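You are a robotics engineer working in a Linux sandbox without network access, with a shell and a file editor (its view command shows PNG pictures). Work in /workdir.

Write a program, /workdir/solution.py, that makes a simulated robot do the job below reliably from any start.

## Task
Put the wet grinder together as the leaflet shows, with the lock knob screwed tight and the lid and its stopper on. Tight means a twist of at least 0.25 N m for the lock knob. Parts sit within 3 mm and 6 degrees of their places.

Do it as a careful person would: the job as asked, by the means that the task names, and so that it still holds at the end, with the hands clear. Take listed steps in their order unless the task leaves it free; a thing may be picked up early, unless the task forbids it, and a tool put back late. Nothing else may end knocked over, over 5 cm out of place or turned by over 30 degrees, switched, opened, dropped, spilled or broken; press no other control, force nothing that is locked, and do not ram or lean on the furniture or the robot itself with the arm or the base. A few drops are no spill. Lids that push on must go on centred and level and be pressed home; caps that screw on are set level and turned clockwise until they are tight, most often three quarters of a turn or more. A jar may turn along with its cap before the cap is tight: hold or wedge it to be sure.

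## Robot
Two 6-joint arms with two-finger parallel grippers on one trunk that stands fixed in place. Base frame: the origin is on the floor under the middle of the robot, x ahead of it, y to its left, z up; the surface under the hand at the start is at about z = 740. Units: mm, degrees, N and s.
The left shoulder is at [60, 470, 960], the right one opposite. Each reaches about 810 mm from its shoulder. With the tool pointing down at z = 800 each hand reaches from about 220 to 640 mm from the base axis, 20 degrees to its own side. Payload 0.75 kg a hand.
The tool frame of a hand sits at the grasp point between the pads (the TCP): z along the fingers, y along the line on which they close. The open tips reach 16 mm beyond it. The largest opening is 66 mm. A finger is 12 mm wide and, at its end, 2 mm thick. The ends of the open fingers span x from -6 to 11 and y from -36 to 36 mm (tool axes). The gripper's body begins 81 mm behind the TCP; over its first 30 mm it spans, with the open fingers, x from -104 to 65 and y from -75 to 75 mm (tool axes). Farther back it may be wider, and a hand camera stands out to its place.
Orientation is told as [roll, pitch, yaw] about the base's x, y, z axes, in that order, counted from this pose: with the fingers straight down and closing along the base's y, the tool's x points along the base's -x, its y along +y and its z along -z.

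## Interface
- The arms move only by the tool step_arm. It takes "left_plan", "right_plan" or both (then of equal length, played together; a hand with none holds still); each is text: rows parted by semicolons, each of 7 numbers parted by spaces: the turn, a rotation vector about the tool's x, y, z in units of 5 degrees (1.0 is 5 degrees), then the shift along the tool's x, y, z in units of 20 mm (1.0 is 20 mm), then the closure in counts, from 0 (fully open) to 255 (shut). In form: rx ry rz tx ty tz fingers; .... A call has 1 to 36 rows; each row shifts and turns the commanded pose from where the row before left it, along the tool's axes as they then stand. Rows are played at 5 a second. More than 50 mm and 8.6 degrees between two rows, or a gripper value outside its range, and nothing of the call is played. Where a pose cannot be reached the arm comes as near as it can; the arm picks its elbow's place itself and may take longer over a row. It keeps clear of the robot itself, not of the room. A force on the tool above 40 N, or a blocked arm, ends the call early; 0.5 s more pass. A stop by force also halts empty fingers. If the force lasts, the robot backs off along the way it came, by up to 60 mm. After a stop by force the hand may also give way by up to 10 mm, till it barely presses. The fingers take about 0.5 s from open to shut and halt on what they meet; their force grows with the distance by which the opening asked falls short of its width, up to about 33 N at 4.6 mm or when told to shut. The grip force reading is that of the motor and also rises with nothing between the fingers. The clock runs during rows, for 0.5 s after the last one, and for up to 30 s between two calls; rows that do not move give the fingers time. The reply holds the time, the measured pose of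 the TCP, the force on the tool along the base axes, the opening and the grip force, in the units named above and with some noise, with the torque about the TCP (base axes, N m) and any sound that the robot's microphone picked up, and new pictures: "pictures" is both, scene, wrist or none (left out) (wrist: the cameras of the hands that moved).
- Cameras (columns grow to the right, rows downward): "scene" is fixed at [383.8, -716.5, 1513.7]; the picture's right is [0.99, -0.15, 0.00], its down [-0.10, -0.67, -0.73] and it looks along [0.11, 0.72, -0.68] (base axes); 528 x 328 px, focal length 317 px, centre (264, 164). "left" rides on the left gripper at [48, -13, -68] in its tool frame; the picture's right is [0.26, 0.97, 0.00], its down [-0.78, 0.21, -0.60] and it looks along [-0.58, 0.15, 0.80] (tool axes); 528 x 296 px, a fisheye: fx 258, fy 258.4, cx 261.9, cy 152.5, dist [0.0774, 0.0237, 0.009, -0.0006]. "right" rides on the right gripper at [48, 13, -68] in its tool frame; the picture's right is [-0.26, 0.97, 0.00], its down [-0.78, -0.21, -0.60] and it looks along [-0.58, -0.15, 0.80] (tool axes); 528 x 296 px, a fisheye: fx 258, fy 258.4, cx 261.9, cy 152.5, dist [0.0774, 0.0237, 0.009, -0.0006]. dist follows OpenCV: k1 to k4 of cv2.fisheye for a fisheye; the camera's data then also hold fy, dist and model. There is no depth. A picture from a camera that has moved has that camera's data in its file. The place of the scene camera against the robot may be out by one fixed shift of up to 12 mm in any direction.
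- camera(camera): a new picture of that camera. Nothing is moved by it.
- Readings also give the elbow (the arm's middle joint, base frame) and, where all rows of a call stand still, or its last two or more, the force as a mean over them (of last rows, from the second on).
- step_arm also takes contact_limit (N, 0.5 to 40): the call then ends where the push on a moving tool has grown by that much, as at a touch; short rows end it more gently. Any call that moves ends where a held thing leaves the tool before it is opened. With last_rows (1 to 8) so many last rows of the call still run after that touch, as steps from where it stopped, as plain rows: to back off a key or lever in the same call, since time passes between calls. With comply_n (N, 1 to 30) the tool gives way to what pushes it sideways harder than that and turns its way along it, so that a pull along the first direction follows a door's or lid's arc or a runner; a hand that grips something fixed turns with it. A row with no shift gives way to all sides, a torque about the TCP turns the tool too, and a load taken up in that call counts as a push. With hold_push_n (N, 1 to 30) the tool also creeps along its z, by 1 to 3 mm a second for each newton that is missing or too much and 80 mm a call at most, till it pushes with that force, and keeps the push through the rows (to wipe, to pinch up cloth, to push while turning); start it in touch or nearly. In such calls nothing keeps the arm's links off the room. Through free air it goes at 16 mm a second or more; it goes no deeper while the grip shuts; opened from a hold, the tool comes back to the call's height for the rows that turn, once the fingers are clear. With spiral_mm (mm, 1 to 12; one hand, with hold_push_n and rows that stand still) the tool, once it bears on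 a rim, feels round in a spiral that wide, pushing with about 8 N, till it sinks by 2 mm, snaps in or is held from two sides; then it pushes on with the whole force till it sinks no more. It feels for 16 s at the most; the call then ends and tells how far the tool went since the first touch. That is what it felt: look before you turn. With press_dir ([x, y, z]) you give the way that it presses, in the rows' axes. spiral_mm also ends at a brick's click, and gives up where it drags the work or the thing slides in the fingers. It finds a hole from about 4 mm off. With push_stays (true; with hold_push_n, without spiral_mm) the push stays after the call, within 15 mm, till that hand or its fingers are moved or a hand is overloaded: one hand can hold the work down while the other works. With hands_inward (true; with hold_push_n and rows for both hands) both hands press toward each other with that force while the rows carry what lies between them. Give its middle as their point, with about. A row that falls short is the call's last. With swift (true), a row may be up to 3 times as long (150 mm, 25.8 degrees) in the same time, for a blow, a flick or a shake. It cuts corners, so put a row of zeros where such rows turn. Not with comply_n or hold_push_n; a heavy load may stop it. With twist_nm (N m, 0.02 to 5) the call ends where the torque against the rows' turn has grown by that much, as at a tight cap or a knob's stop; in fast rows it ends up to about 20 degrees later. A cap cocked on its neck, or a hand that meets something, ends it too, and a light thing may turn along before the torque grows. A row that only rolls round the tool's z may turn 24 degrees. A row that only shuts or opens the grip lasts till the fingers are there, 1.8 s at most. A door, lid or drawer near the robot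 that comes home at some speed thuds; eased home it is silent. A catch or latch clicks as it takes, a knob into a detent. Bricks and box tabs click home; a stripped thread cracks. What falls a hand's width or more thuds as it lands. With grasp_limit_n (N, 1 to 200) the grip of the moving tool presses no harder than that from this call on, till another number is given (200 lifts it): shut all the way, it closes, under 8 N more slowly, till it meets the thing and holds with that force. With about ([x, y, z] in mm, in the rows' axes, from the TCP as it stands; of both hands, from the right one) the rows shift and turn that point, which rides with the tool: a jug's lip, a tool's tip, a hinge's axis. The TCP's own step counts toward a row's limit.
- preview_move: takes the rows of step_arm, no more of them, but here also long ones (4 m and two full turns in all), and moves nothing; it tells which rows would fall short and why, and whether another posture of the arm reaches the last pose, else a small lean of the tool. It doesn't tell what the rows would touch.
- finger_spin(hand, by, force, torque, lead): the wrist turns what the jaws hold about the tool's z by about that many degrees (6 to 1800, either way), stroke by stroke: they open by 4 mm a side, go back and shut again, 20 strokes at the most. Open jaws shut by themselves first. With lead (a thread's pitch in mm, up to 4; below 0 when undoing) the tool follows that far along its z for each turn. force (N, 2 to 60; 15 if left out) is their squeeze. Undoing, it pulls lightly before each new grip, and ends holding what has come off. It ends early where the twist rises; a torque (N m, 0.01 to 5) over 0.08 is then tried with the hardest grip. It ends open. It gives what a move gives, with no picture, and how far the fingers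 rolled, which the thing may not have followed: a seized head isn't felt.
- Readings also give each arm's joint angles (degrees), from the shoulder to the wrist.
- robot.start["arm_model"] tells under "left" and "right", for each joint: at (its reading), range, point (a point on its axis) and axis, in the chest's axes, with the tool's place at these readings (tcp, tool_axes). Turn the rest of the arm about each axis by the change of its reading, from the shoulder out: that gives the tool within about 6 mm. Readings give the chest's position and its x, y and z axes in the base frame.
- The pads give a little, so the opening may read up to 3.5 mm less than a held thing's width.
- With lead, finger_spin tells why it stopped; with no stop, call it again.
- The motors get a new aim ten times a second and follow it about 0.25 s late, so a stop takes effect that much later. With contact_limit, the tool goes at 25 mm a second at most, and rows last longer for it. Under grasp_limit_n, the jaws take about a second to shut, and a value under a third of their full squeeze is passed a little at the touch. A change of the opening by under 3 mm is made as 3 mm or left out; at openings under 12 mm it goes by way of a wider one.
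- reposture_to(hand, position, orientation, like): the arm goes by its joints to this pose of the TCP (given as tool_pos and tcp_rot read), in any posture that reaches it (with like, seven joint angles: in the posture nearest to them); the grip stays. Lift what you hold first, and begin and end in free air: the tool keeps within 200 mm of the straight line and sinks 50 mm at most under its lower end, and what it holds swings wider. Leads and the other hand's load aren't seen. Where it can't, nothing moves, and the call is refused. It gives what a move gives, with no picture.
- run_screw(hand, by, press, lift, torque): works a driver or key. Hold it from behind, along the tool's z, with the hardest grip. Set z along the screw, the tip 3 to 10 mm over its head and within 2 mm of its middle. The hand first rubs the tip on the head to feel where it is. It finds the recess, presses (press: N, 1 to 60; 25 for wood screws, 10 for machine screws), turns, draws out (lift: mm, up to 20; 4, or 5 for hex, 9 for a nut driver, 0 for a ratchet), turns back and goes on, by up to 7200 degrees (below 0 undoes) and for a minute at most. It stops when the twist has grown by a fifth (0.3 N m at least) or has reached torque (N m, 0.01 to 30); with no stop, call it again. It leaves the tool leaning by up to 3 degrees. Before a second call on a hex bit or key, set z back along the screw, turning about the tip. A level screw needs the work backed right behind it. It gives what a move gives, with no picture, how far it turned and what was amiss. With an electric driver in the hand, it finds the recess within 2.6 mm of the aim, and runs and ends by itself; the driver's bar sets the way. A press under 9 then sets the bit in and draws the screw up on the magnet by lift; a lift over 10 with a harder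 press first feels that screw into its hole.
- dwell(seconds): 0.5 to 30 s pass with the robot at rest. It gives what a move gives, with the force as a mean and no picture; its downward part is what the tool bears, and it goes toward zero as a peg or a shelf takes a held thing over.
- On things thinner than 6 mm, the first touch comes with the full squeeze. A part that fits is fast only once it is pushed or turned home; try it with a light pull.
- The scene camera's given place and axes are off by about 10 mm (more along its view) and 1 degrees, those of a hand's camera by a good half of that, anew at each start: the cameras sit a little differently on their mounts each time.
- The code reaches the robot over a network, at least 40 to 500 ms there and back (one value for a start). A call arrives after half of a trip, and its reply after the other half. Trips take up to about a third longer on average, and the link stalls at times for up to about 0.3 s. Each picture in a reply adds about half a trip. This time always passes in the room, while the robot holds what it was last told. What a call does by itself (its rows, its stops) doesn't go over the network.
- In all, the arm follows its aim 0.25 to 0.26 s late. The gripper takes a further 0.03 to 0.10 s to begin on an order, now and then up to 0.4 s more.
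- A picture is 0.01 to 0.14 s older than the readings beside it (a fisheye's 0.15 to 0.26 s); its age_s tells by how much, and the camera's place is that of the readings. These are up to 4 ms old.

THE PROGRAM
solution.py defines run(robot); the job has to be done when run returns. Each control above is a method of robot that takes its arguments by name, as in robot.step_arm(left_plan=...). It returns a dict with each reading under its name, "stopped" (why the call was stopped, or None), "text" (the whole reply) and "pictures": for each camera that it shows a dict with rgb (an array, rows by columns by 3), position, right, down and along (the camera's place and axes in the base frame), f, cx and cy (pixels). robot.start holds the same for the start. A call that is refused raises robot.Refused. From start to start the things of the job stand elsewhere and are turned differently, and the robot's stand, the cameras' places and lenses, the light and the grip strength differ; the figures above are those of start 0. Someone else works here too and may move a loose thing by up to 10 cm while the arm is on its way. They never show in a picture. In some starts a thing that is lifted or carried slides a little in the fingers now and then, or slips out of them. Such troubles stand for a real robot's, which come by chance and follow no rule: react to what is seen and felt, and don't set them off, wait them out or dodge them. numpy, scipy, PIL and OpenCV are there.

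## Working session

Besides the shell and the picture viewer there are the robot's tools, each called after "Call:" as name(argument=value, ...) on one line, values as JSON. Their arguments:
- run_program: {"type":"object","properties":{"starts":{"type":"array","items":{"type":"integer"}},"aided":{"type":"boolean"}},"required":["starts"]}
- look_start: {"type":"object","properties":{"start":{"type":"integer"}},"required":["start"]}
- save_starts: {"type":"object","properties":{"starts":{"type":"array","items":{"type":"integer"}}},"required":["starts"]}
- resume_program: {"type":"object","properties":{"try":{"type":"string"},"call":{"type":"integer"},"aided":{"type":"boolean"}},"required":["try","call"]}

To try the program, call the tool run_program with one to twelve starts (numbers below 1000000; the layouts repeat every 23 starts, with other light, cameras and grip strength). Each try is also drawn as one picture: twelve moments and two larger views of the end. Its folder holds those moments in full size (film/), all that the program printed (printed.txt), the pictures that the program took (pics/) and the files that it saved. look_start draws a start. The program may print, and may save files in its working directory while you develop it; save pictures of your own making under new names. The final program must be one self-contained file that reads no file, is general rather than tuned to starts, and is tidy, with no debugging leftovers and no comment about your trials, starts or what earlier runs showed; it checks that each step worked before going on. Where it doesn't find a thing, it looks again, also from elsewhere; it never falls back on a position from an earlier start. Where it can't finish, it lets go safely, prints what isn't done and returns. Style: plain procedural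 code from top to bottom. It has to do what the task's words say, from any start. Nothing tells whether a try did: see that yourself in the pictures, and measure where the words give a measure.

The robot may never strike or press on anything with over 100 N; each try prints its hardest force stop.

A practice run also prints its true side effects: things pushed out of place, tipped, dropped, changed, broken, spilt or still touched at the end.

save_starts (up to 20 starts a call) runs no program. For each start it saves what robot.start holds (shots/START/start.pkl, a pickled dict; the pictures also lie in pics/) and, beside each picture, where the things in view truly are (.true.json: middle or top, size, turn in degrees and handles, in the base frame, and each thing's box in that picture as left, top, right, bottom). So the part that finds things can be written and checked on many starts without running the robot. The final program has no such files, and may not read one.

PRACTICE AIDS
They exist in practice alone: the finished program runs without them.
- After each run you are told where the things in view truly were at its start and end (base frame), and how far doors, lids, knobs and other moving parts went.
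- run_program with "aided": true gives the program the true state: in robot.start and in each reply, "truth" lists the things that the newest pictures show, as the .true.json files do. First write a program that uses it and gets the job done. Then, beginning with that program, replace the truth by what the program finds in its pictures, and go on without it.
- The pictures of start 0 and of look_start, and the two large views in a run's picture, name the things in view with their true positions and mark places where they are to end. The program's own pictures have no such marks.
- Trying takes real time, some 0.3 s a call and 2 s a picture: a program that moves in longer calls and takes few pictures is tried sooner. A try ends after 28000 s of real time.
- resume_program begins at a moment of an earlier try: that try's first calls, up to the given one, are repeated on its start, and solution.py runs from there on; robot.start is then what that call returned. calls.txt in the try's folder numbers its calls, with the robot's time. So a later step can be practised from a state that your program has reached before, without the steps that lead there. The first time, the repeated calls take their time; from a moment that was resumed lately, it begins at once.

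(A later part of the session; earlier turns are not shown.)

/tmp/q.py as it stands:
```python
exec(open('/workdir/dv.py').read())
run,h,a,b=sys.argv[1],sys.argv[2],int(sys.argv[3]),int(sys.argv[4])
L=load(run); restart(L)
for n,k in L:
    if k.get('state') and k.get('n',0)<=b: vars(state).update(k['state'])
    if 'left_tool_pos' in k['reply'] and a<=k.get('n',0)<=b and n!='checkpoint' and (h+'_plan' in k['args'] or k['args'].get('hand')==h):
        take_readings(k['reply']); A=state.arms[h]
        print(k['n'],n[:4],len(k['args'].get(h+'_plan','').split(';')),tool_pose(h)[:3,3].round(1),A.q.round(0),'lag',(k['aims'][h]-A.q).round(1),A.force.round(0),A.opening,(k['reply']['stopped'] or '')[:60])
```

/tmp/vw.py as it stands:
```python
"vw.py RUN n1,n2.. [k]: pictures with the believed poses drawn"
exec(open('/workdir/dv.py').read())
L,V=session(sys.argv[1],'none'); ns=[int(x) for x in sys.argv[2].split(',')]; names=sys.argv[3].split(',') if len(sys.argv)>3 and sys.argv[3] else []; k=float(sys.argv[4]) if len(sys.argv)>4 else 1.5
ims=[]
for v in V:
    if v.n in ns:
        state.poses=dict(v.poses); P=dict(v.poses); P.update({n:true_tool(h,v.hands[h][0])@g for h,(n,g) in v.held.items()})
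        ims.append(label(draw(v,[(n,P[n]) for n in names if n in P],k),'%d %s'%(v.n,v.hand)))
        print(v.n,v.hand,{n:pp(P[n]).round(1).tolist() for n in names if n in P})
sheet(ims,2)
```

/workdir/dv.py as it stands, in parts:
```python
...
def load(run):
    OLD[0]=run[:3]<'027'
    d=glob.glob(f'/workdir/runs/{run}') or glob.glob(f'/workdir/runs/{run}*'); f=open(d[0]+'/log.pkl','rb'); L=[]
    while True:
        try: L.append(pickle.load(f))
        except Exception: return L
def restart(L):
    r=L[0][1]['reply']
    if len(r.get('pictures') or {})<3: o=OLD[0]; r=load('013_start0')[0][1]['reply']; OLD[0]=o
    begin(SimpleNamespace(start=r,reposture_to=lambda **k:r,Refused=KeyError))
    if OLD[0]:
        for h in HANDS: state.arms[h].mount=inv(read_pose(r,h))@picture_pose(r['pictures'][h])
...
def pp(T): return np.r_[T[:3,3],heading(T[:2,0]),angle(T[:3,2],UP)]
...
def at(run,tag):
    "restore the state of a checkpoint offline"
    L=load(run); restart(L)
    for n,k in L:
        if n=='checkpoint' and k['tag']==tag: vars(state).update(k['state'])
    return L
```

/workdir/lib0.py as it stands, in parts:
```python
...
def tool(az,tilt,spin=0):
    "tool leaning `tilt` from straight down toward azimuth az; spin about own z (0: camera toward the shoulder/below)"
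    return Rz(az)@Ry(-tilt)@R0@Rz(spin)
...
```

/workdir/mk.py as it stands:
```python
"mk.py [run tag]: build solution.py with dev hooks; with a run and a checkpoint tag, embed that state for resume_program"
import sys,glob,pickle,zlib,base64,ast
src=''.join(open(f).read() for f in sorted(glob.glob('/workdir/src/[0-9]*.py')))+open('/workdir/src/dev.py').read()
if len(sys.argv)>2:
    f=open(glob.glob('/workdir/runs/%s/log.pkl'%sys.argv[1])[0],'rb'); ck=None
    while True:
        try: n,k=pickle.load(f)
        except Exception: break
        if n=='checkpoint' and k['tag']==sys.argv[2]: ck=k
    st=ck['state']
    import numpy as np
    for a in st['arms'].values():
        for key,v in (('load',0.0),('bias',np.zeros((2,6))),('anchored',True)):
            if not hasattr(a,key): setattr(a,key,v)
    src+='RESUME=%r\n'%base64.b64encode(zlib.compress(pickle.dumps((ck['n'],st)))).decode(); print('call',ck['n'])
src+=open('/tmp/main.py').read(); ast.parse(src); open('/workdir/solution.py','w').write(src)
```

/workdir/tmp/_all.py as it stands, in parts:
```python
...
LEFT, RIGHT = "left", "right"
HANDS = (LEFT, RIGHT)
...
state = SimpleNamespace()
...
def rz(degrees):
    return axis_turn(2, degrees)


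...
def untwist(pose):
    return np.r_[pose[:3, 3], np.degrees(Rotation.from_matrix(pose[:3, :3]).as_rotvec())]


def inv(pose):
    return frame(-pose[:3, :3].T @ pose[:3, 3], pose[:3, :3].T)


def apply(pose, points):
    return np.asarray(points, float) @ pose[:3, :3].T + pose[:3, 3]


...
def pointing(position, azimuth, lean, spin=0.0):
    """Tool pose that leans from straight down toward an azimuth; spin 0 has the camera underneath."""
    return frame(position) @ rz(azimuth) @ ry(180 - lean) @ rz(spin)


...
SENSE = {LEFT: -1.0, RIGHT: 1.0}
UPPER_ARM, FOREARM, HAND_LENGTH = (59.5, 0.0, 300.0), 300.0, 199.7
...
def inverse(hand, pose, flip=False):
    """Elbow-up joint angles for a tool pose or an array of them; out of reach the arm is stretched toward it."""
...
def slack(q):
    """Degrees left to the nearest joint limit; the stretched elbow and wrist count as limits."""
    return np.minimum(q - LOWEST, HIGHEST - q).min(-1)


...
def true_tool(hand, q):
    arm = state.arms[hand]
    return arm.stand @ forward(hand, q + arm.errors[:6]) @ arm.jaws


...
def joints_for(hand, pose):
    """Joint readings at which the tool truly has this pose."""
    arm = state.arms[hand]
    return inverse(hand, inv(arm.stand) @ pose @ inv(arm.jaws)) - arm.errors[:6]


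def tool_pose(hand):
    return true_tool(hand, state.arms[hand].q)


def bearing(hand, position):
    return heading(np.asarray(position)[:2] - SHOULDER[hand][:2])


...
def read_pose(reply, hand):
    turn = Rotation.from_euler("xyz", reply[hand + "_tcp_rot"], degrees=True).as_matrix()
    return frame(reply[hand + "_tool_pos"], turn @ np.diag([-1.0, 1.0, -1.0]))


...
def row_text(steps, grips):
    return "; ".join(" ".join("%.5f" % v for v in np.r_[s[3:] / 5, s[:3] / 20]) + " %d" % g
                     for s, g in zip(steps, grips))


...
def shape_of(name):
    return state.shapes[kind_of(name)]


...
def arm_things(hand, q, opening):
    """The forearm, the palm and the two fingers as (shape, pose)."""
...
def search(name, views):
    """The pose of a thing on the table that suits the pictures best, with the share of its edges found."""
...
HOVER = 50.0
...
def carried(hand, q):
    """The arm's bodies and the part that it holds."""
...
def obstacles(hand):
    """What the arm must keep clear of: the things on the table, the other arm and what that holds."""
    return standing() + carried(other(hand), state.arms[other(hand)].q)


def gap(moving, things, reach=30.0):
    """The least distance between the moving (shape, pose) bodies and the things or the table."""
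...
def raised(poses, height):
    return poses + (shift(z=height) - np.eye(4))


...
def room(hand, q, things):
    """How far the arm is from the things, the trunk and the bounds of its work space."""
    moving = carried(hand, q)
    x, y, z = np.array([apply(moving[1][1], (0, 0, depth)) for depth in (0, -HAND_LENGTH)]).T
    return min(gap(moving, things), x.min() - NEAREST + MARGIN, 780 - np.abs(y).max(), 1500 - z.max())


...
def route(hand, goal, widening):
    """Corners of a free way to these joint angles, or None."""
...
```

```bash
cd /workdir; grep -n 'Trouble' -B2 runs/027_start32/printed.txt | cut -c1-150 | head -70; echo; grep -n 'Trouble' -B3 runs/027_start33/printed.txt | cut -c1-150 | head -60
```

```text
37-   [186] fit holder in measure_grasp by r: 0.38 d [ 0.   0.1  0.1 -0.1  0.1 -0.2]
38-   [203] fit holder in confirm by l: 0.02 d [-0.1 -1.   0.   0.   0.  -2.3]
39:Trouble: the holder is not where it was.
--
45-   [351] search holder [ 264.6 -140.5  740.4   91.3    0.2] 0.19
46-   [358] fit holder in confirm by l: 0.12 d [ 0.2  0.6  0.1  0.  -0.2  1.8]
47:Trouble: the holder is not where it was.
48-== trouble 358: call 358 t 729 cpu 142 wall 1128
49-   [379] search holder [ 264.8 -141.1  741.1    1.3    0.5] 0.20
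50:Trouble: no free way for the right arm.
51-== trouble 380: call 380 t 769 cpu 152 wall 1181
52:Trouble: the right arm was stopped on its way.
--
58-   [543] search holder [ 263.2 -141.6  739.4   88.1    0.3] 0.17
59-   [550] fit holder in confirm by l: 0.10 d [ 1.4  0.6  0.1 -0.  -0.1  5.5]
60:Trouble: the holder is not where it was.
61-== trouble 550: call 550 t 1207 cpu 260 wall 1761
62-   [571] search holder [ 265.  -141.1  740.6   91.3    0.2] 0.19
63:Trouble: no free way for the right arm.
--
69-   [720] search holder [ 264.7 -141.   740.1   91.3    0.2] 0.17
70-   [727] fit holder in confirm by l: 0.11 d [ 0.1  0.8  0.2 -0.  -0.2  1.9]
71:Trouble: the holder is not where it was.
72-== trouble 727: call 727 t 1679 cpu 398 wall 2434
73-   [748] search holder [ 264.7 -141.   740.7   91.4    0.3] 0.18
74:Trouble: no free way for the right arm.

123-   [488] at 52 aside [0. 0.] miss [ 0.4  0.2  1.4 -0.1 -0.8  0.3] short 0.0 push 0.2
124-   [501] on: height 9.0 push 9.3 [ 0.01  0.09 -8.97  0.07 -0.38  0.01]
125-   [504] on: height 9.0 push 11.9 [-0.14  0.32 -8.97  0.36 -0.04  0.03]
126:Trouble: the wiper 1 stays 9 mm too high.
--
137-   [538] at 52 aside [0. 0.] miss [ 0.8 -0.7  1.2 -0.4 -0.6 -0.1] short 0.0 push -4.8
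138-   [554] on: height 7.7 push 8.5 [ 0.69  0.16 -7.69 -0.11 -0.22 -0.13]
139-   [555] on: height 7.7 push 13.0 [ 0.52  0.29 -7.74 -0.09 -0.12 -0.12]
140:Trouble: the wiper 1 stays 8 mm too high.
--
151-   [588] at 52 aside [0. 0.] miss [ 0.2 -0.2 -1.2 -0.3 -0.8 -0.2] short 0.0 push 0.3
152-   [603] on: height 7.9 push 5.3 [ 0.11 -0.36 -7.93 -0.26 -0.69  0.12]
153-   [604] on: height 7.9 push 12.1 [-0.05 -0.13 -7.89 -0.23 -0.59  0.12]
154:Trouble: the wiper 1 stays 8 mm too high.
--
165-   [637] at 52 aside [0. 0.] miss [-0.2  0.  -0.3 -0.3 -0.5 -0.1] short 0.0 push 0.4
166-   [652] on: height 5.8 push 8.7 [ 0.12 -0.29 -5.8  -0.18 -0.23 -0.15]
167-   [653] on: height 5.8 push 11.3 [ 0.05 -0.23 -5.75 -0.16 -0.14 -0.04]
168:Trouble: the wiper 1 stays 6 mm too high.
--
179-   [683] at 52 aside [0. 0.] miss [-0.2 -0.3  0.  -0.9 -0.8  0.2] short 0.0 push 0.3
180-   [696] on: height 5.4 push 8.0 [ 0.85 -0.35 -5.39 -0.31 -0.33 -0.06]
181-   [698] on: height 5.3 push 12.4 [ 0.69 -0.08 -5.34 -0.18 -0.26 -0.16]
182:Trouble: the wiper 1 stays 5 mm too high.
--
193-   [726] at 52 aside [0. 0.] miss [ 0.2  0.2  0.1 -0.7 -0.4  0.1] short 0.0 push -0.3
194-   [741] on: height 7.2 push 7.6 [ 0.1  -0.9  -7.21 -0.53  0.06  0.04]
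195-   [742] on: height 7.2 push 12.2 [ 0.03 -0.87 -7.16 -0.51  0.15  0.05]
196:Trouble: the wiper 1 stays 7 mm too high.
197-== trouble 742: call 742 t 1082 cpu 72 wall 2037
198:Trouble: no free way for the right arm.
199-== trouble 762: call 762 t 1111 cpu 75 wall 2105
200:Trouble: no free way for the right arm.
```

```bash
cd /workdir; cat > /tmp/a.py <<'E'
exec(open('/workdir/dv.py').read())
L=at('027_start29','trouble 200')
print(state.held[RIGHT][0], pp(state.transfer.goal), state.transfer.total)
goal=joints_for(RIGHT,raised(state.transfer.goal@inv(state.held[RIGHT][1]),HOVER)); th=obstacles(RIGHT)
print(state.arms[RIGHT].q,goal,room(RIGHT,state.arms[RIGHT].q,th),room(RIGHT,goal,th), tool_pose(RIGHT)[:3,3], true_tool(RIGHT,goal)[:3,3],apply(true_tool(RIGHT,goal),(0,0,-HAND_LENGTH)))
for n in state.poses: print(n, gap(carried(RIGHT,state.arms[RIGHT].q),[(shape_of(n),state.poses[n])]).round(1), gap(carried(RIGHT,goal),[(shape_of(n),state.poses[n])]).round(1),end='; ')
print(route(RIGHT,goal,0.08),route(RIGHT,goal,0.01))
E
OMP_NUM_THREADS=1 python3 /tmp/a.py
```

```text
holder [232. 160. 740.  75.   0.] 5.265544569890752
[ 21.03  60.98  35.05  23.57  64.57 -58.55] [75.   42.62 69.45 -2.86 37.17 -0.78] 30.0 30.0 [ 644.62 -162.97  848.29] [225.11 134.48 856.41] [ 195.35   39.01 1029.26]
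board 30.0 30.0; mat 30.0 30.0; leaflet 30.0 30.0; leaflet 2 30.0 30.0; leaflet 3 30.0 30.0; base 30.0 30.0; post 30.0 30.0; lid 30.0 30.0; roller 1 30.0 30.0; roller 2 30.0 30.0; wiper 1 30.0 30.0; wiper 2 30.0 30.0; plate 30.0 30.0; stopper 30.0 30.0; knob 30.0 30.0; ring 30.0 30.0; drum 30.0 30.0; None None
```

```bash
cd /workdir; cat > /tmp/a.py <<'E'
exec(open('/workdir/dv.py').read())
for run,tag in (('027_start32','trouble 380'),('027_start32','trouble 571'),('027_start33','trouble 762'),('027_start33','trouble 742')):
    L=at(run,tag)
    for h in HANDS:
        th=obstacles(h); q=state.arms[h].q
        print(run,tag,h,q.round(0),tool_pose(h)[:3,3].round(0),apply(tool_pose(h),(0,0,-200)).round(0),'room %.1f'%room(h,q,th),'slack %.1f'%slack(q))
    place=(300,-400,1080); g=joints_for(RIGHT,pointing(place,bearing(RIGHT,place),5)); t=time.time(); print(g,route(RIGHT,g,0.08) is not None,time.time()-t)
t=time.time()
for i in range(100): room(RIGHT,g,obstacles(RIGHT))
print((time.time()-t)*10,'ms')
E
OMP_NUM_THREADS=1 python3 /tmp/a.py; sed -n 48,56p runs/027_start32/printed.txt | cut -c1-200; sed -n 196,215p runs/027_start33/printed.txt | cut -c1-200;  OMP_NUM_THREADS=1 python3 /tmp/q.py 027_start32 right 370 392 | sed 's/  */ /g'; OMP_NUM_THREADS=1 python3 /tmp/q.py 027_start33 right 742 775 | sed 's/  */ /g'
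```

```text
027_start32 trouble 380 left [ 67.  43.  59.   9.  61. -25.] [266. -99. 893.] [ 264.  -31. 1082.] room 30.0 slack 26.8
027_start32 trouble 380 right [32. 36. 82. 36. 86. 84.] [ 362. -149.  888.] [ 484. -223. 1028.] room 30.0 slack 33.7
[ 17.61 -23.91 109.94  -2.74  86.68   1.93] True 0.014643192291259766
027_start32 trouble 571 left [50.  6. 79. -0. 96. 50.] [ 307.  176. 1079.] [ 310.  173. 1279.] room 30.0 slack 26.7
027_start32 trouble 571 right [51. 14. 75. -0. 92. 51.] [ 325. -138. 1042.] [ 328. -134. 1242.] room 30.0 slack 30.8
[ 16.26 -23.82 109.91   0.    88.91   0.  ] True 0.005590677261352539
027_start33 trouble 762 left [42. 24. 65.  3. 96. 31.] [ 398.  145. 1019.] [ 403.  140. 1219.] room 3.0 slack 26.6
027_start33 trouble 762 right [ 41.  41.  47.  45.  74. -69.] [ 426.   29. 1017.] [ 463. -107. 1159.] room 27.2 slack 27.5
[ 14.47 -24.   110.23   4.12  89.76  -1.1 ] True 0.014947891235351562
027_start33 trouble 742 left [43. 23. 75.  3. 85. 31.] [394. 144. 966.] [ 398.  141. 1166.] room 0.0 slack 37.6
027_start33 trouble 742 right [ 75.  31.  64. -34.  57.  59.] [ 304.   96. 1017.] [ 182.   23. 1158.] room 30.0 slack 38.5
[ 14.47 -24.   110.23   4.12  89.76  -1.1 ] True 0.0637352466583252
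0.36450862884521484 ms
== trouble 358: call 358 t 729 cpu 142 wall 1128
   [379] search holder [ 264.8 -141.1  741.1    1.3    0.5] 0.20
Trouble: no free way for the right arm.
== trouble 380: call 380 t 769 cpu 152 wall 1181
Trouble: the right arm was stopped on its way.
== trouble 395: call 395 t 786 cpu 152 wall 1199
   [416] search holder [ 417.7 -260.7  747.7    4.6    0.1] 0.20
   [425] search holder [ 264.7 -141.8  740.4    1.2    0.4] 0.18
   [479] search holder [ 262.6 -140.9  739.4   91.9    0.5] 0.18
Trouble: the wiper 1 stays 7 mm too high.
== trouble 742: call 742 t 1082 cpu 72 wall 2037
Trouble: no free way for the right arm.
== trouble 762: call 762 t 1111 cpu 75 wall 2105
Trouble: no free way for the right arm.
== trouble 780: call 780 t 1134 cpu 77 wall 2146
Not put on: wiper 1, wiper 2, plate, ring, knob, lid, stopper.
370 step 4 [ 294.1 -401.8 1120.4] [ 18. -24. 102. -3. 95. 2.] lag [ 0.3 0.1 -1.4 -0.1 0.3 0.2] [-4. -2. -5.] 65.9 
371 repo 1 [ 294.2 -401.8 1120.9] [ 18. -24. 102. -3. 95. 2.] lag [ 0. -0.4 -0.6 0. 0. 0. ] [ 1. 0. -0.] 65.9 
372 step 16 [ 175.9 -150.4 1053.8] [ 66. -12. 106. 7. 72. 82.] lag [ 0.2 0.3 -0.5 0.2 -0.1 -0.5] [2. 0. 2.] 65.9 
373 step 2 [ 176. -150.1 1053.4] [ 66. -12. 106. 7. 72. 82.] lag [ 0.2 0.2 -0.5 0.1 -0. -0.3] [1. 0. 4.] 65.9 
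374 repo 1 [ 176. -150.1 1053.3] [ 66. -12. 106. 7. 72. 82.] lag [-0.1 -0.6 -0.8 0.2 0. -0.1] [ 1. 1. -0.] 65.9 
375 step 16 [ 263.8 -236.2 889.3] [ 23. 6. 132. 50. 60. -8.] lag [-0.4 0.1 -1.1 0.5 0. -0.4] [-6. -1. 2.] 65.9 
376 step 2 [ 264.6 -235.7 889.2] [ 23. 6. 132. 50. 60. -9.] lag [-0.3 -0.1 -1. 0.4 0.1 -0.3] [-6. -2. 2.] 65.9 
377 repo 1 [ 264.8 -235.6 889.3] [ 23. 6. 132. 50. 60. -8.] lag [-0. -0.6 -0.4 0.3 0.2 -0. ] [ 0. 1. -0.] 65.9 
378 step 14 [ 362.4 -149.8 887.1] [32. 36. 82. 36. 86. 84.] lag [ 0.6 -0.4 -1. 0.2 0. 0.3] [-9. -5. 1.] 65.9 
379 step 2 [ 362.6 -149.6 887.1] [32. 36. 82. 36. 86. 84.] lag [ 0.6 -0.5 -0.9 0.2 -0.1 0.3] [-9. -7. 0.] 65.9 
380 repo 1 [ 362.4 -148.9 887.6] [32. 36. 82. 36. 86. 84.] lag [-0.1 -1.1 -0.4 0.3 0.1 -0.1] [-4. -1. -1.] 65.9 
387 repo 1 [ 362.6 -148.9 887.9] [32. 36. 82. 36. 86. 84.] lag [ 0. -1. -0.6 0.3 0.2 -0. ] [-5. -3. 1.] 65.9 
388 step 4 [ 362.7 -148.9 888. ] [32. 36. 82. 36. 86. 84.] lag [-0. -1.1 -0.5 0.3 0.1 0. ] [-4. -3. -1.] 65.9 
389 step 3 [ 362.4 -149.2 888.4] [32. 36. 82. 36. 86. 84.] lag [ 0. -1.1 -0.6 0.3 0. -0.1] [-3. -3. -1.] 65.9 
390 step 3 [ 362.5 -149.1 888.4] [32. 36. 82. 36. 86. 84.] lag [ 0. -1. -0.6 0.3 0.1 -0.1] [-2. -2. -0.] 65.9 
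391 repo 1 [ 362.6 -149.1 888.5] [32. 36. 82. 36. 86. 84.] lag [ 0. -1.1 -0.5 0.3 0.2 -0. ] [-3. -1. -1.] 65.9 
392 step 4 [ 385.9 -163.5 915. ] [29. 36. 75. 35. 93. 86.] lag [-0.4 -0.6 -0.9 0.2 0.2 0.3] [-10. -5. -0.] 65.9 
743 repo 1 [ 303.6 95.1 1016.7] [ 75. 31. 64. -34. 57. 59.] lag [-0. -1.2 -0.8 -0.2 -0.1 -0.1] [-1. -5. -2.] 64.8 
744 step 4 [ 303.6 95.2 1016.9] [ 75. 31. 64. -34. 57. 59.] lag [-0. -1.2 -0.8 -0.2 -0.2 -0. ] [-1. -4. -2.] 64.8 
745 step 3 [ 303.6 95.2 1017.1] [ 75. 31. 64. -34. 57. 59.] lag [ 0. -1.1 -0.8 -0.3 0.1 0.1] [1. 3. 0.] 64.8 
746 step 3 [ 303.7 95.2 1017.2] [ 75. 31. 64. -34. 57. 59.] lag [ 0. -1.1 -0.8 -0.3 0.1 0.1] [ 1. 3. -0.] 64.8 
747 repo 1 [ 303.7 95. 1017.2] [ 75. 31. 64. -34. 57. 59.] lag [-0. -1.2 -0.7 -0.2 -0.2 -0. ] [-2. -5. -2.] 64.8 
748 step 4 [ 278. 82.7 1046. ] [ 78. 26. 66. -34. 60. 59.] lag [ 0.1 -2.4 0.6 -0.5 -0.6 0.4] [ 5. 14. 2.] 64.8 
759 repo 1 [ 277. 81.6 1047.2] [ 78. 26. 66. -34. 61. 59.] lag [-0. -1.1 -0.8 -0.2 -0.1 -0.1] [-0. -5. -2.] 64.8 
760 step 18 [ 426.2 28.9 1017.2] [ 41. 41. 46. 45. 74. -69.] lag [-0.3 0.1 -2.2 0.6 0.4 -0.1] [-10. -9. -2.] 64.8 
761 step 2 [ 426.3 29.2 1017.5] [ 41. 41. 46. 45. 74. -69.] lag [-0.3 0.1 -2.1 0.5 0.4 -0. ] [-9. -8. -2.] 64.8 
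762 repo 1 [ 426.3 29.1 1016.9] [ 41. 41. 47. 45. 74. -69.] lag [ 0. -1.3 -0.9 0.3 0.1 0. ] [-1. 0. -1.] 64.8 
763 repo 1 [ 426.3 29.1 1017.1] [ 41. 41. 46. 45. 74. -69.] lag [ 0. -1.3 -0.7 0.3 -0. -0. ] [7. 5. 2.] 64.8 
764 step 4 [ 426.3 29.1 1017.1] [ 41. 41. 46. 45. 74. -69.] lag [ 0. -1.3 -0.7 0.3 -0. -0. ] [6. 5. 1.] 64.8 
765 step 3 [ 426.2 29.1 1017.1] [ 41. 41. 47. 45. 74. -69.] lag [-0. -1.2 -0.9 0.3 0.1 -0. ] [6. 5. 0.] 64.8 
766 step 3 [ 426.1 29. 1017.1] [ 41. 41. 47. 45. 74. -69.] lag [-0. -1.1 -1. 0.3 0.1 -0. ] [5. 3. 1.] 64.8 
767 repo 1 [ 426.1 29. 1017.1] [ 41. 41. 47. 45. 74. -69.] lag [ 0. -1.3 -0.7 0.3 -0. 0. ] [ 5. 4. -0.] 64.8 
768 step 4 [ 433.5 2.2 1044.8] [ 38. 38. 47. 45. 78. -69.] lag [-0.3 -2.2 -0.3 0.5 0. -0.3] [10. 8. 0.] 64.8 
```

```bash
cd /workdir; sed -n 28,47p runs/027_start32/printed.txt | cut -c1-150; OMP_NUM_THREADS=1 python3 /tmp/vw.py 027_start32 186,203,358,376 holder 1.3
```

```text
   [112] at 131 aside [0. 0.] miss [ 0.3 -0.1  0.3 -1.6 -0.8 -0.5] short 0.0 push -4.2
   [135] at 90 aside [0. 0.] miss [ 0.7  0.8 -1.  -1.8 -1.3 -0.5] short 0.0 push -0.9
   [163] on: height 2.6 push 8.8 [-1.71  1.05 -2.57 -0.41  0.36 -0.24]
   [168] fit drum in check_seat by l: 0.56 d [ 0.6 -1.   0.6  0.1 -0.1 -0.2]
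== drum on: call 168 t 258 cpu 39 wall 474
   [174] fit holder in confirm by r: 0.53 d [-0.2 -0.7  0.1 -0.   0.1  0.2]
   [176] fit holder in confirm by r: 0.50 d [ 0.2 -0.3 -0.2 -0.   0.   0.1]
   [181] close_on right holder opening 28.1
   [183] fit holder in measure_grasp by r: 0.49 d [-0.7 -0.3 -0.1  0.1 -0.5  0.5]
   [186] fit holder in measure_grasp by r: 0.38 d [ 0.   0.1  0.1 -0.1  0.1 -0.2]
   [203] fit holder in confirm by l: 0.02 d [-0.1 -1.   0.   0.   0.  -2.3]
Trouble: the holder is not where it was.
== trouble 203: call 203 t 312 cpu 41 wall 553
   [224] search holder [ 263.8 -141.6  740.4   89.7    0.3] 0.18
   [233] search holder [ 265.  -141.5  740.7    1.4    0.1] 0.17
   [287] search holder [ 263.7 -141.1  739.7   92.7    0.2] 0.19
   [296] search holder [ 264.8 -141.1  740.4   92.1    0.4] 0.17
   [351] search holder [ 264.6 -140.5  740.4   91.3    0.2] 0.19
   [358] fit holder in confirm by l: 0.12 d [ 0.2  0.6  0.1  0.  -0.2  1.8]
Trouble: the holder is not where it was.
186 right {'holder': [287.9, -69.9, 788.5, 45.0, 0.5]}
203 left {'holder': [287.7, -69.1, 740.0, 45.0, 0.0]}
358 left {'holder': [264.6, -140.5, 740.4, 91.3, 0.2]}
376 right {}
```

View /workdir/tmp/a.png

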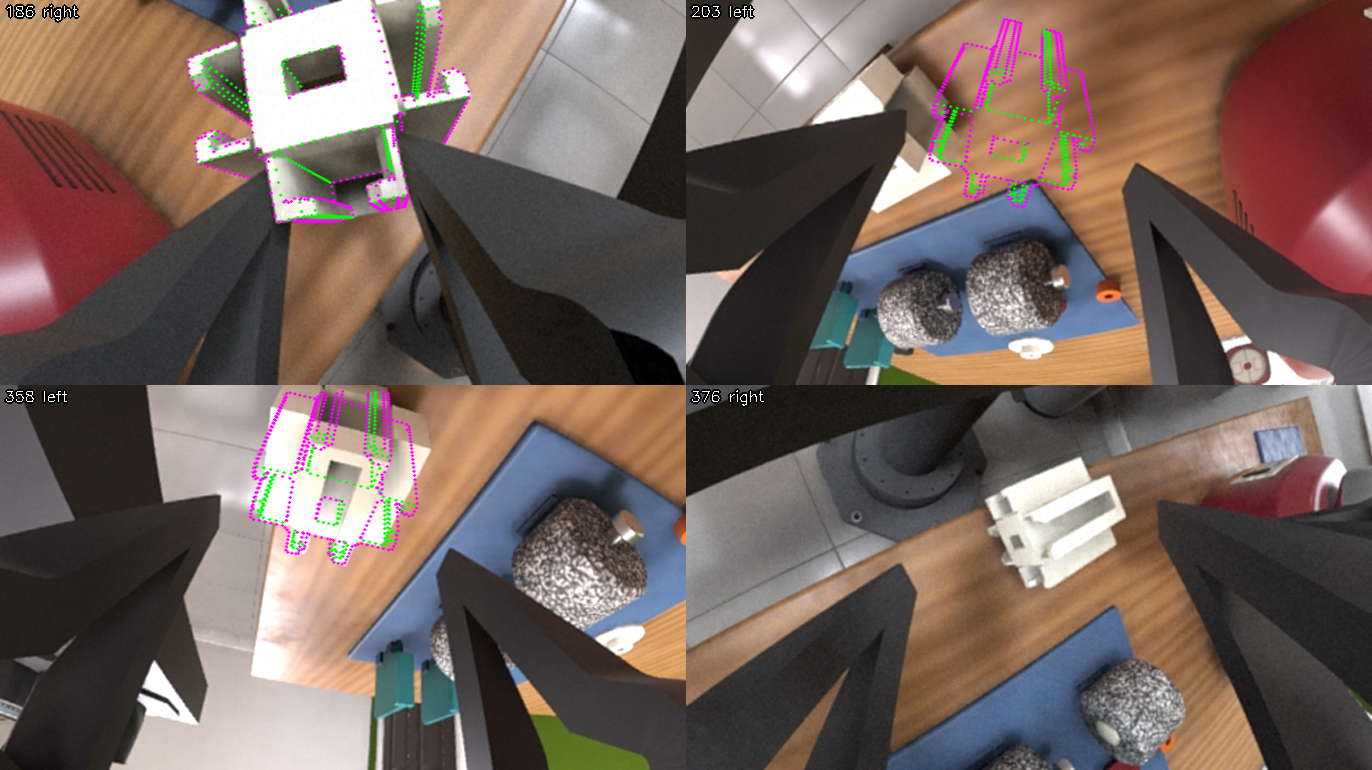

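```bash
cd /workdir; OMP_NUM_THREADS=1 python3 /tmp/q.py 027_start32 right 183 203 | sed 's/  */ /g'; OMP_NUM_THREADS=1 python3 /tmp/q.py 027_start32 left 183 203 | sed 's/  */ /g'; cat > /tmp/a.py <<'E'
exec(open('/workdir/dv.py').read())
L=at('027_start32','trouble 203')
g=state.transfer.grip; print(g.tool.round(2), g.closed.round(2), state.transfer.release, state.transfer.opening, state.table_edge)
for n,k in L:
    if 184<=k.get('n',0)<=203 and 'text' in k['reply']:
        for l in k['reply']['text'].split('\n'):
            if not l.startswith(('left','right','t:','chest','stops')): print(k['n'],l[:200])
E
OMP_NUM_THREADS=1 python3 /tmp/a.py
```

```text
183 step 2 [ 670.5 -147.8 843.8] [ 36. 61. 41. -33. 47. -128.] lag [-0. -3. -0.6 -0.6 -0.5 0.3] [ 1. 0. -6.] 28.1 
184 repo 1 [ 669.8 -148.3 843.7] [ 36. 60. 41. -34. 47. -127.] lag [-0. -1.2 -1.1 -0.2 -0.1 -0.3] [-12. -8. -0.] 28.1 
185 step 15 [264.7 -46.4 847.6] [ 79. 46. 69. -36. 88. -49.] lag [ 0.3 -0.4 -1.2 -0. 0.4 0.4] [ -1. -12. 1.] 28.1 
186 step 2 [264.6 -46.6 847.3] [ 79. 46. 69. -35. 88. -49.] lag [ 0.3 -0.6 -1.1 -0.1 0.2 0.3] [ -2. -12. -1.] 28.1 
187 step 3 [264.6 -45.9 826.3] [ 79. 48. 69. -35. 86. -47.] lag [ 0.3 0.9 0. -0.3 -1.5 1.2] [1. 1. 2.] 28.1 
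188 step 1 [264.6 -45.6 825.7] [ 79. 48. 69. -35. 86. -47.] lag [-0. 0.4 0.3 -0.3 -1.1 0.8] [ 2. 10. 2.] 28.1 
189 step 1 [264.6 -45.6 825.2] [ 79. 48. 69. -35. 85. -47.] lag [-0. 0.4 0.4 -0.3 -1. 0.7] [ 2. 13. 3.] 28.1 
190 step 1 [264.5 -45.9 825.4] [ 79. 48. 69. -35. 86. -47.] lag [ 0. 0.6 0.5 -0.4 -1.1 0.7] [-0. 2. 3.] 28.1 
191 step 1 [264.5 -46. 825.5] [ 79. 48. 69. -35. 86. -47.] lag [-0. 0.6 0.5 -0.3 -1.1 0.6] [1. 4. 3.] 28.1 
192 step 1 [264.5 -46. 825.5] [ 79. 48. 69. -35. 86. -47.] lag [ 0. 0.6 0.5 -0.3 -1. 0.6] [1. 4. 3.] 28.1 
193 step 1 [264.5 -46. 825.6] [ 79. 48. 69. -35. 86. -47.] lag [ 0. 0.6 0.5 -0.3 -1.1 0.6] [0. 4. 3.] 28.1 
194 step 3 [263.9 -49.1 830.1] [ 79. 48. 69. -35. 87. -48.] lag [ 0. -1. -0.2 -0.4 -1.4 0.8] [ 0. -4. -4.] 28.1 
195 step 3 [264.1 -48.2 831.9] [ 79. 48. 69. -35. 88. -48.] lag [ 0. -1. 0.1 -0.3 -1.7 0.9] [-1. -3. -3.] 52.1 
196 repo 1 [264.1 -48.1 832. ] [ 79. 48. 69. -35. 88. -48.] lag [-0. -1.2 -0.5 -0.2 0.2 0. ] [-0. -2. -0.] 52.1 
197 step 5 [263.4 -49. 880.6] [ 79. 43. 67. -35. 93. -51.] lag [-0.2 -2. -1.1 -0.5 0.3 -0.2] [-1. -2. -4.] 52.1 
198 repo 1 [263.3 -49.3 881. ] [ 79. 43. 67. -35. 93. -51.] lag [-0. -1.1 -0.7 -0.2 0.1 -0. ] [-1. -4. -1.] 52.1 
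199 step 18 [ 299.1 -399.4 1081.2] [ 18. -24. 110. -3. 87. 2.] lag [-0.7 -0.5 -0.3 0.5 -0.1 0.1] [5. 3. 4.] 52.1 
200 step 3 [ 298.3 400. 1080.2] [ 15. -24. 110. 2. 90. -1.] lag [-0.4 -0.5 -0.5 0.1 0. -0.6] [-0. -2. 0.] 65.6 
201 repo 1 [ 297.5 400.1 1080.4] [ 15. -24. 110. 2. 90. -1.] lag [-0. -0.3 -0.7 -0. -0.1 -0. ] [-4. 1. -3.] 65.6 
202 step 18 [269.6 -50. 850.8] [69. 42. 67. -4. 63. 25.] lag [ 0.2 -0.3 -1.7 0.1 0.5 -0.7] [-5. 11. 0.] 65.6 
203 step 2 [269.8 -50.4 851. ] [69. 42. 66. -4. 64. 25.] lag [ 0.2 -0.3 -1.5 0. 0.4 -0.3] [-4. 12. 0.] 65.6 
[[-0.   -1.   -0.    0.  ]
 [-0.77  0.   -0.64 33.31]
 [ 0.64  0.   -0.77 58.54]
 [ 0.    0.    0.    1.  ]] [[-0.   -1.   -0.    0.  ]
 [-0.77  0.   -0.64 33.31]
 [ 0.64  0.   -0.77 58.54]
 [ 0.    0.    0.    1.  ]] 52.4 52.4 236.0
```

```bash
cd /workdir; cat > /tmp/main.py <<'E'
def run(robot):
    state.robot=robot; state.arms={}
    hand=RIGHT
    P=read_pose(robot.start,hand); print(P.round(2))
    def rows(poses):
        st=[untwist(inv(a)@b) for a,b in zip(poses,poses[1:])]
        return row_text(st,[255]*len(st))
    r=robot.preview_move(right_plan=rows([raised(P,-8*k) for k in range(9)])); print(r['text']); print([k for k in r])
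    for x in (200,240,280,320):
      for y in (-300,-150,-50,50):
        top=pointing((x,y,950),bearing(hand,(x,y)),0)
        r=robot.preview_move(right_plan=rows([P,raised(P,100),top]+[raised(top,-10*k) for k in range(1,22)])); print(x,y,r['text'][:400].replace('\n',' | '))
E
python3 mk.py
```

```text
(no output)
```

Call:
resume_program(try="027_start32", call=186)

```text
start 32: the program ran to its end; ended at 290 s after 17 calls; force stops 0; side effects: grinder holder is still touched; picture: runs/028_start32/film.png
truly, at the start (base frame, mm): grinder base middle [488.0, 110.0, 875.0], turned -89.0 degrees; grinder drum middle [367.0, 424.0, 795.0], turned 141.0 degrees; roller holder middle [708.0, -144.0, 771.0], turned -91.0 degrees; stone roller middle [419.0, -137.0, 782.0], turned -90.0 degrees; batter wiper middle [390.0, -368.0, 785.0], turned -90.0 degrees; stone roller middle [419.0, -242.0, 782.0], turned -90.0 degrees; batter wiper middle [450.0, -368.0, 785.0], turned -90.0 degrees; pressure plate middle [621.0, -248.0, 756.0], turned -129.0 degrees; buffer ring middle [507.0, -98.0, 754.0], turned -40.0 degrees; grinder lid middle [637.0, 390.0, 792.0], turned 85.0 degrees; lid stopper middle [497.0, -164.0, 763.0], turned -62.0 degrees; lock knob middle [531.0, -410.0, 760.0], turned -157.0 degrees; draining board middle [490.0, -260.0, 751.0], turned -90.0 degrees
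truly, at the end (base frame, mm): grinder base middle [431.0, 145.0, 875.0], turned -91.0 degrees; grinder drum middle [434.0, 144.0, 926.0], turned 87.0 degrees; roller holder middle [291.0, -70.0, 821.0], turned -134.0 degrees; stone roller middle [419.0, -137.0, 782.0], turned -90.0 degrees; batter wiper middle [390.0, -368.0, 785.0], turned -90.0 degrees; stone roller middle [419.0, -242.0, 782.0], turned -90.0 degrees; batter wiper middle [450.0, -368.0, 785.0], turned -90.0 degrees; pressure plate middle [621.0, -248.0, 756.0], turned -129.0 degrees; buffer ring middle [507.0, -98.0, 754.0], turned -40.0 degrees; grinder lid middle [636.0, 390.0, 792.0], turned 85.0 degrees; lid stopper middle [497.0, -164.0, 763.0], turned -62.0 degrees; lock knob middle [531.0, -410.0, 760.0], turned -157.0 degrees; draining board middle [490.0, -260.0, 751.0], turned -90.0 degrees; draining board middle [515.0, 401.0, 744.0], turned -95.0 degrees; lunch carrier leaflet middle [-40.0, 691.0, 1113.0], turned 0.0 degrees
would fall short', 'pictures']
200 -300 right hand would fall short: row 14, 15, 16, 17, 18, 19, 20, 21, 22, 23 (row 14: the arm would meet the robot's body; short by 11.0 mm and 0.0 degrees; no clear posture reaches the last pose from here; it does with the tool turned by [-3.0, 30.0, 1.0] degrees about the base axes)
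200 -150 right hand would fall short: row 14, 15, 16, 17, 18, 19, 20, 21, 22, 23 (row 14: the arm would meet the robot's body; short by 9.0 mm and 0.0 degrees; no clear posture reaches the last pose from here)
200 -50 right hand would fall short: row 14, 15, 16, 17, 18, 19, 20, 21, 22, 23 (row 14: the arm would meet the robot's body; short by 5.0 mm and 0.0 degrees; no clear posture reaches the last pose from here; it does with the tool turned by [9.0, 28.0, 1.0] degrees about the base axes)
200 50 right hand would fall short: row 15, 16, 17, 18, 19, 20, 21, 22, 23 (row 15: the arm would meet the robot's body; short by 11.0 mm and 0.0 degrees; no clear posture reaches the last pose from here; it does with the tool turned by [8.0, 29.0, 1.0] degrees about the base axes)
240 -300 right hand would fall short: row 22, 23 (row 22: the arm would meet the robot's body; short by 11.0 mm and 0.0 degrees; no clear posture reaches the last pose from here; it does with the tool turned by [-10.0, 11.0, 0.0] degrees about the base axes)
240 -150 right hand would fall short: row 22, 23 (row 22: the arm would meet the robot's body; short by 9.0 mm and 0.0 degrees; no clear posture reaches the last pose from here; it does with the tool turned by [-4.0, 14.0, 0.0] degrees about the base axes)
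240 -50 right hand would fall short: row 22, 23 (row 22: the arm would meet the robot's body; short by 6.0 mm and 0.0 degrees; no clear posture reaches the last pose from here; it does with the tool turned by [-6.0, 14.0, 0.0] degrees about the base axes)
240 50 right hand would fall short: row 22, 23 (row 22: the arm would meet the robot's body; short by 4.0 mm and 0.0 degrees; no clear posture reaches the last pose from here; it does with the tool turned by [5.0, 14.0, 0.0] degrees about the base axes)
280 -300 every row is in reach
280 -150 every row is in reach
280 -50 every row is in reach
280 50 every row is in reach
320 -300 every row is in reach
320 -150 every row is in reach
320 -50 every row is in reach
320 50 right hand would fall short: row 2, 3 (row 2: the arm is stretched; short by 41.0 mm and 33.0 degrees; another posture of the arm reaches the last pose)
```

```bash
cd /workdir; cat > /tmp/main.py <<'E'
def run(robot):
    import re
    state.robot=robot; state.arms={}
    rng=np.random.default_rng(0); out=[]
    def rows(poses):
        st=[untwist(inv(a)@b) for a,b in zip(poses,poses[1:])]
        return row_text(st,[0]*len(st))
    while len(out)<160:
        hand=HANDS[len(out)%2]; P=read_pose(robot.start,hand)
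        x,y=rng.uniform(200,330),-SENSE[hand]*rng.uniform(-80,300)
        top=pointing((x,y,1000),rng.uniform(0,360),rng.uniform(0,55),0); top=top@rz(rng.uniform(0,360))
        if min(slack(inverse(hand,raised(top,-z))) for z in (0,120,250))<5: continue
        r=robot.preview_move(**{hand+'_plan':rows([P,top]+[raised(top,-10*k) for k in range(1,26)])})
        m=re.search(r"\(row (\d+): ([^;]*); short by ([\d.]+)",r['text'])
        out.append((hand,top,m and (int(m[1]),m[2],float(m[3]))))
    pickle.dump(out,open('probe.pkl','wb'))
E
python3 mk.py
```

```text
(no output)
```

Call:
run_program(starts=[0])

```text
start 0: the program ran to its end; ended at 14 s after 160 calls; force stops 0; side effects: none; picture: runs/029_start0/film.png
truly, at the start (base frame, mm): grinder base middle [500.0, 86.0, 875.0], turned -76.0 degrees; grinder drum middle [390.0, 421.0, 795.0], turned 86.0 degrees; roller holder middle [680.0, -166.0, 771.0], turned 92.0 degrees; stone roller middle [419.0, -137.0, 782.0], turned -90.0 degrees; batter wiper middle [390.0, -368.0, 785.0], turned -90.0 degrees; stone roller middle [419.0, -242.0, 782.0], turned -90.0 degrees; batter wiper middle [450.0, -368.0, 785.0], turned -90.0 degrees; pressure plate middle [576.0, -198.0, 756.0], turned 180.0 degrees; buffer ring middle [736.0, -302.0, 746.0], turned -155.0 degrees; grinder lid middle [645.0, 496.0, 792.0], turned 73.0 degrees; lid stopper middle [508.0, -305.0, 763.0], turned 90.0 degrees; lock knob middle [643.0, -360.0, 752.0], turned 77.0 degrees; draining board middle [490.0, -260.0, 751.0], turned -90.0 degrees
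truly, at the end (base frame, mm): grinder base middle [500.0, 86.0, 875.0], turned -76.0 degrees; grinder drum middle [390.0, 421.0, 795.0], turned 86.0 degrees; roller holder middle [680.0, -166.0, 771.0], turned 92.0 degrees; stone roller middle [419.0, -137.0, 782.0], turned -90.0 degrees; batter wiper middle [390.0, -368.0, 785.0], turned -90.0 degrees; stone roller middle [419.0, -242.0, 782.0], turned -90.0 degrees; batter wiper middle [450.0, -368.0, 785.0], turned -90.0 degrees; pressure plate middle [576.0, -198.0, 756.0], turned 180.0 degrees; buffer ring middle [736.0, -302.0, 746.0], turned -155.0 degrees; grinder lid middle [645.0, 496.0, 792.0], turned 73.0 degrees; lid stopper middle [508.0, -305.0, 763.0], turned 90.0 degrees; lock knob middle [643.0, -360.0, 752.0], turned 77.0 degrees; draining board middle [490.0, -260.0, 751.0], turned -90.0 degrees
```

```bash
cd /workdir; cat > /tmp/a.py <<'E'
exec(open('/workdir/dv.py').read())
L=load('027_start32'); restart(L)
out=pickle.load(open('runs/029_start0/probe.pkl','rb'))
from collections import Counter
print(Counter(o[2] and o[2][1] for o in out))
D=[]
for h,top,m in out:
    if m and 'body' in m[1] and m[0]>1:
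        z=-10*(m[0]-1)+m[2]; D.append((h,raised(top,z),1))
    elif m is None: D.append((h,raised(top,-250),0))
for X in (150,170,190,210):
  for Z in (740,760,780,800):
    res=[]
    for h,T,hit in D:
        th=arm_things(h,inverse(h,T),66)
        P=np.concatenate([apply(p,s.skin) for s,p in th])
        d=np.hypot(np.maximum(P[:,0]-X,0),np.maximum(P[:,2]-Z,0)).min(); res.append((d,hit))
    res=np.array(res); a=res[res[:,1]==1,0]; b=res[res[:,1]==0,0]
    print(X,Z,len(a),np.percentile(a,[0,10,50,90,100]).round(0),len(b),np.percentile(b,[0,10,50]).round(0))
E
OMP_NUM_THREADS=1 python3 /tmp/a.py
```

```text
Counter({None: 91, "the arm would meet the robot's body": 40, 'joint 6 at its end (1 is at the shoulder)': 23, 'the arm would meet the other arm': 6})
150 740 40 [38. 53. 77. 93. 97.] 91 [36. 55. 88.]
150 760 40 [38. 46. 58. 74. 80.] 91 [30. 48. 79.]
150 780 40 [28. 36. 44. 56. 63.] 91 [18. 42. 70.]
150 800 40 [11. 17. 35. 39. 45.] 91 [13. 37. 62.]
170 740 40 [18. 39. 71. 85. 90.] 91 [16. 36. 71.]
170 760 40 [18. 27. 54. 68. 70.] 91 [14. 31. 62.]
170 780 40 [13. 20. 35. 49. 53.] 91 [ 4. 24. 53.]
170 800 40 [ 7. 12. 18. 31. 35.] 91 [ 0. 18. 47.]
190 740 40 [ 0. 24. 68. 78. 90.] 91 [ 1. 19. 54.]
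190 760 40 [ 0. 14. 49. 59. 70.] 91 [ 0. 11. 45.]
190 780 40 [ 0.  5. 32. 42. 50.] 91 [ 0.  5. 36.]
190 800 40 [ 0.  0. 12. 25. 30.] 91 [ 0.  0. 29.]
210 740 40 [ 0. 10. 59. 77. 90.] 91 [ 0.  7. 35.]
210 760 40 [ 0.  2. 41. 57. 70.] 91 [ 0.  0. 28.]
210 780 40 [ 0.  0. 24. 37. 50.] 91 [ 0.  0. 21.]
210 800 40 [ 0.  0.  6. 19. 30.] 91 [ 0.  0. 12.]
```

```bash
cd /workdir; cat >> /tmp/a.py <<'E'
print()
def parts(h,T,X,Z):
    th=arm_things(h,inverse(h,T),66); r=[]
    for s,p in th:
        P=apply(p,s.skin); r.append(np.hypot(np.maximum(P[:,0]-X,0),np.maximum(P[:,2]-Z,0)).min())
    return r
from scipy.optimize import least_squares
H=[(h,T) for h,T,hit in D if hit]; N=[(h,T) for h,T,hit in D if not hit]
def clear(v,T):
    X,Z=v[:2]; S=v[2:].reshape(-1,4); P=apply(T,S[:,:3])
    return (np.hypot(np.maximum(P[:,0]-X,0),np.maximum(P[:,2]-Z,0))-S[:,3]).min()
best=None
for seed in range(12):
    rng=np.random.default_rng(seed)
    v0=np.r_[170,760,0,0,-20,50, -60,0,-110,60, 0,0,-110,80]+rng.normal(size=14)*15
    r=least_squares(lambda v:np.r_[[clear(v,T) for h,T in H],[min(0,clear(v,T)) for h,T in N],0.01*(v-v0)],v0)
    print(round(r.cost),r.x.round(0))
for h,T in H[:40]: print(T[:3,3].round(0),T[:3,2].round(1),T[:3,0].round(1),np.round(parts(h,T,170,770)))
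E
sed -i 's/^for X in (150,170,190,210):/for X in ():/' /tmp/a.py; OMP_NUM_THREADS=1 python3 /tmp/a.py
```

```text
Counter({None: 91, "the arm would meet the robot's body": 40, 'joint 6 at its end (1 is at the shoulder)': 23, 'the arm would meet the other arm': 6})

1537 [ 193.  853.   -5.   -2.  -64.   39.  -35.   18.  -96.   18. -100.    1. -167.   29.]
2 [ 242.  875.   10.   -0.  -20.    0.  -39.  -15.  -77.    0.    3.   -4. -115.    0.]
2 [ 259.  859.    7.   -9.    2.    0.  -64.   19.  -93.    0.   25.  -15. -100.    0.]
2 [ 257.  857.    6.    4.   -2.    0.  -94.   -1. -119.    0.   12.   -2.  -79.    0.]
2 [ 233.  872.   29.  -25.  -54.    0.  -70.   17. -107.    0.   -7.   22.  -36.    0.]
1039 [ 183.  841.   -3.   11.  -43.   36.  -49.    2. -124.   44.   -1.  -23.  -73.   41.]
2 [ 256.  880.  -13.   -5.  -56.    0.  -53.   -6. -124.    0.   -4.  -19.  -25.    0.]
734 [ 216.  876.   -2.  -17.  -21.    0.  -55.   19. -123.    0.  -10.   -2.  -85.   18.]
3 [ 251.  898.  -10.   -0.  -59.    0.  -36.   -5. -105.    0.  -22.    1.  -83.    0.]
1034 [ 164.  826.   -4.   -5.  -24.   55.  -83.   -1. -129.   42.   -9.    1.  -88.   77.]
1039 [ 183.  841.   -3.   11.  -43.   36.  -49.    2. -124.   44.   -1.  -23.  -73.   41.]
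1150 [ 198.  850.   -4.   -0.  -45.   27.  -83.   -1. -132.   19.   -6.   -1.  -99.   40.]
[ 250. -299.  836.] [ 0.6 -0.1 -0.8] [ 0.4 -0.9  0.4] [184.  79.  61. 128.]
[289.  68. 817.] [ 0.4  0.5 -0.8] [0.6 0.5 0.6] [151.  45. 125.  92.]
[255. 156. 856.] [ 0.8 -0.  -0.6] [0.6 0.2 0.8] [166.  47. 114.  93.]
[ 278. -286.  786.] [ 0.4  0.2 -0.9] [ 0.5 -0.9  0. ] [159.  48.  47. 128.]
[223.  67. 829.] [ 0.6  0.2 -0.8] [-0.8  0.2 -0.5] [162.  65.  77.  55.]
[222. -69. 820.] [ 0.  -0.4 -0.9] [-0.5 -0.8  0.3] [193.  95.  36.  89.]
[ 202. -191.  854.] [-0.1 -0.6 -0.8] [-0.8 -0.5  0.4] [208. 107.  60.  98.]
[205.  -6. 834.] [ 0.1 -0.1 -1. ] [-0.8 -0.6 -0.1] [216. 120.  45.  71.]
[ 226. -276.  810.] [ 0.  0. -1.] [-0.1  1.   0. ] [206. 107.  92.  32.]
[290.   6. 814.] [ 0.6 -0.1 -0.8] [ 0.7 -0.3  0.6] [151.  46.  86. 113.]
[ 250. -135.  810.] [ 0.4 -0.  -0.9] [-0.6 -0.8 -0.2] [177.  76.  47. 107.]
[263. -11. 822.] [ 0.7 -0.1 -0.7] [-0.7 -0.1 -0.7] [133.  42.  69.  82.]
[226. -84. 784.] [-0.2 -0.  -1. ] [ 0.1  1.  -0. ] [188.  93.  86.  21.]
[ 234. -248.  792.] [-0.1  0.6 -0.8] [0.3 0.8 0.5] [155.  40.  94.  35.]
[201. 194. 757.] [-0.3 -0.5 -0.8] [-1.   0.1  0.2] [124.  33.  18.  19.]
[236. 276. 814.] [ 0.2  0.  -1. ] [-0.2  1.  -0. ] [201. 103. 105.  41.]
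[248. -65. 764.] [ 0.   0.3 -1. ] [-0.4  0.9  0.2] [158.  54. 101.  29.]
[ 204. -173.  844.] [ 0.1  0.5 -0.9] [ 0.9 -0.4 -0.1] [200.  98.  49.  93.]
[ 211. -200.  846.] [ 0.5 -0.6 -0.7] [ 0.4 -0.5  0.8] [161.  47.  67.  97.]
[293. 267. 807.] [ 0.7 -0.2 -0.7] [-0.2  0.8 -0.5] [150.  55. 132.  54.]
[ 216. -154.  793.] [-0.   0.4 -0.9] [-0.8 -0.5 -0.2] [173.  66.  26.  56.]
[242. -21. 851.] [ 0.8 -0.  -0.6] [0.2 1.  0.2] [156.  68. 137.  61.]
[227. 152. 811.] [ 0.1  0.  -1. ] [-0.6  0.8 -0.1] [199. 100.  85.  34.]
[210. -64. 819.] [-0.2  0.5 -0.9] [0.5 0.8 0.3] [188.  87.  69.  51.]
[224.  98. 804.] [ 0. -0. -1.] [0.7 0.7 0. ] [194. 108.  78.  36.]
[243. -74. 781.] [ 0.3 -0.3 -0.9] [-1.   0.  -0.3] [147.  44.  54.  57.]
[ 200. -173.  836.] [ 0.  -0.3 -1. ] [-0.8  0.5 -0.2] [216. 109.  59.  58.]
[200. 160. 782.] [-0.2  0.5 -0.8] [-1.  -0.3  0. ] [142.  48.  21.  26.]
[ 253. -260.  790.] [ 0.3 -0.4 -0.9] [ 0.9 -0.   0.4] [152.  52.  75.  69.]
[ 202. -235.  836.] [-0.4  0.  -0.9] [-0.7  0.6  0.3] [228. 140.  60.  61.]
[319.  23. 823.] [ 0.7  0.5 -0.6] [ 0.7 -0.6  0.4] [133.  43.  83. 139.]
[294. 134. 828.] [ 0.7  0.3 -0.7] [0.3 0.7 0.6] [147.  39. 138.  74.]
[205.   9. 836.] [ 0.3  0.2 -0.9] [ 0.8 -0.6  0.1] [210. 113.  49.  85.]
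[203. -10. 820.] [ 0.2 -0.2 -0.9] [-0.9  0.3 -0.3] [194.  89.  50.  40.]
[217. -19. 815.] [ 0.2 -0.2 -1. ] [ 0.7 -0.6  0.3] [191.  98.  43.  76.]
[ 245. -183.  826.] [ 0.6 -0.  -0.8] [-0.7 -0.5 -0.5] [168.  64.  56.  97.]
[202. 149. 849.] [ 0.6  0.4 -0.7] [-0.4 -0.6 -0.7] [164.  71.  58.  91.]
[ 232. -247.  785.] [ 0.2  0.4 -0.9] [-0.9 -0.2 -0.3] [159.  45.  45.  54.]
[240.  62. 758.] [-0.1 -0.3 -1. ] [-0.5 -0.8  0.3] [156.  54.  24.  92.]
[211.  36. 771.] [-0.2 -0.2 -1. ] [-0.9  0.4  0.1] [163.  62.  42.  17.]
```

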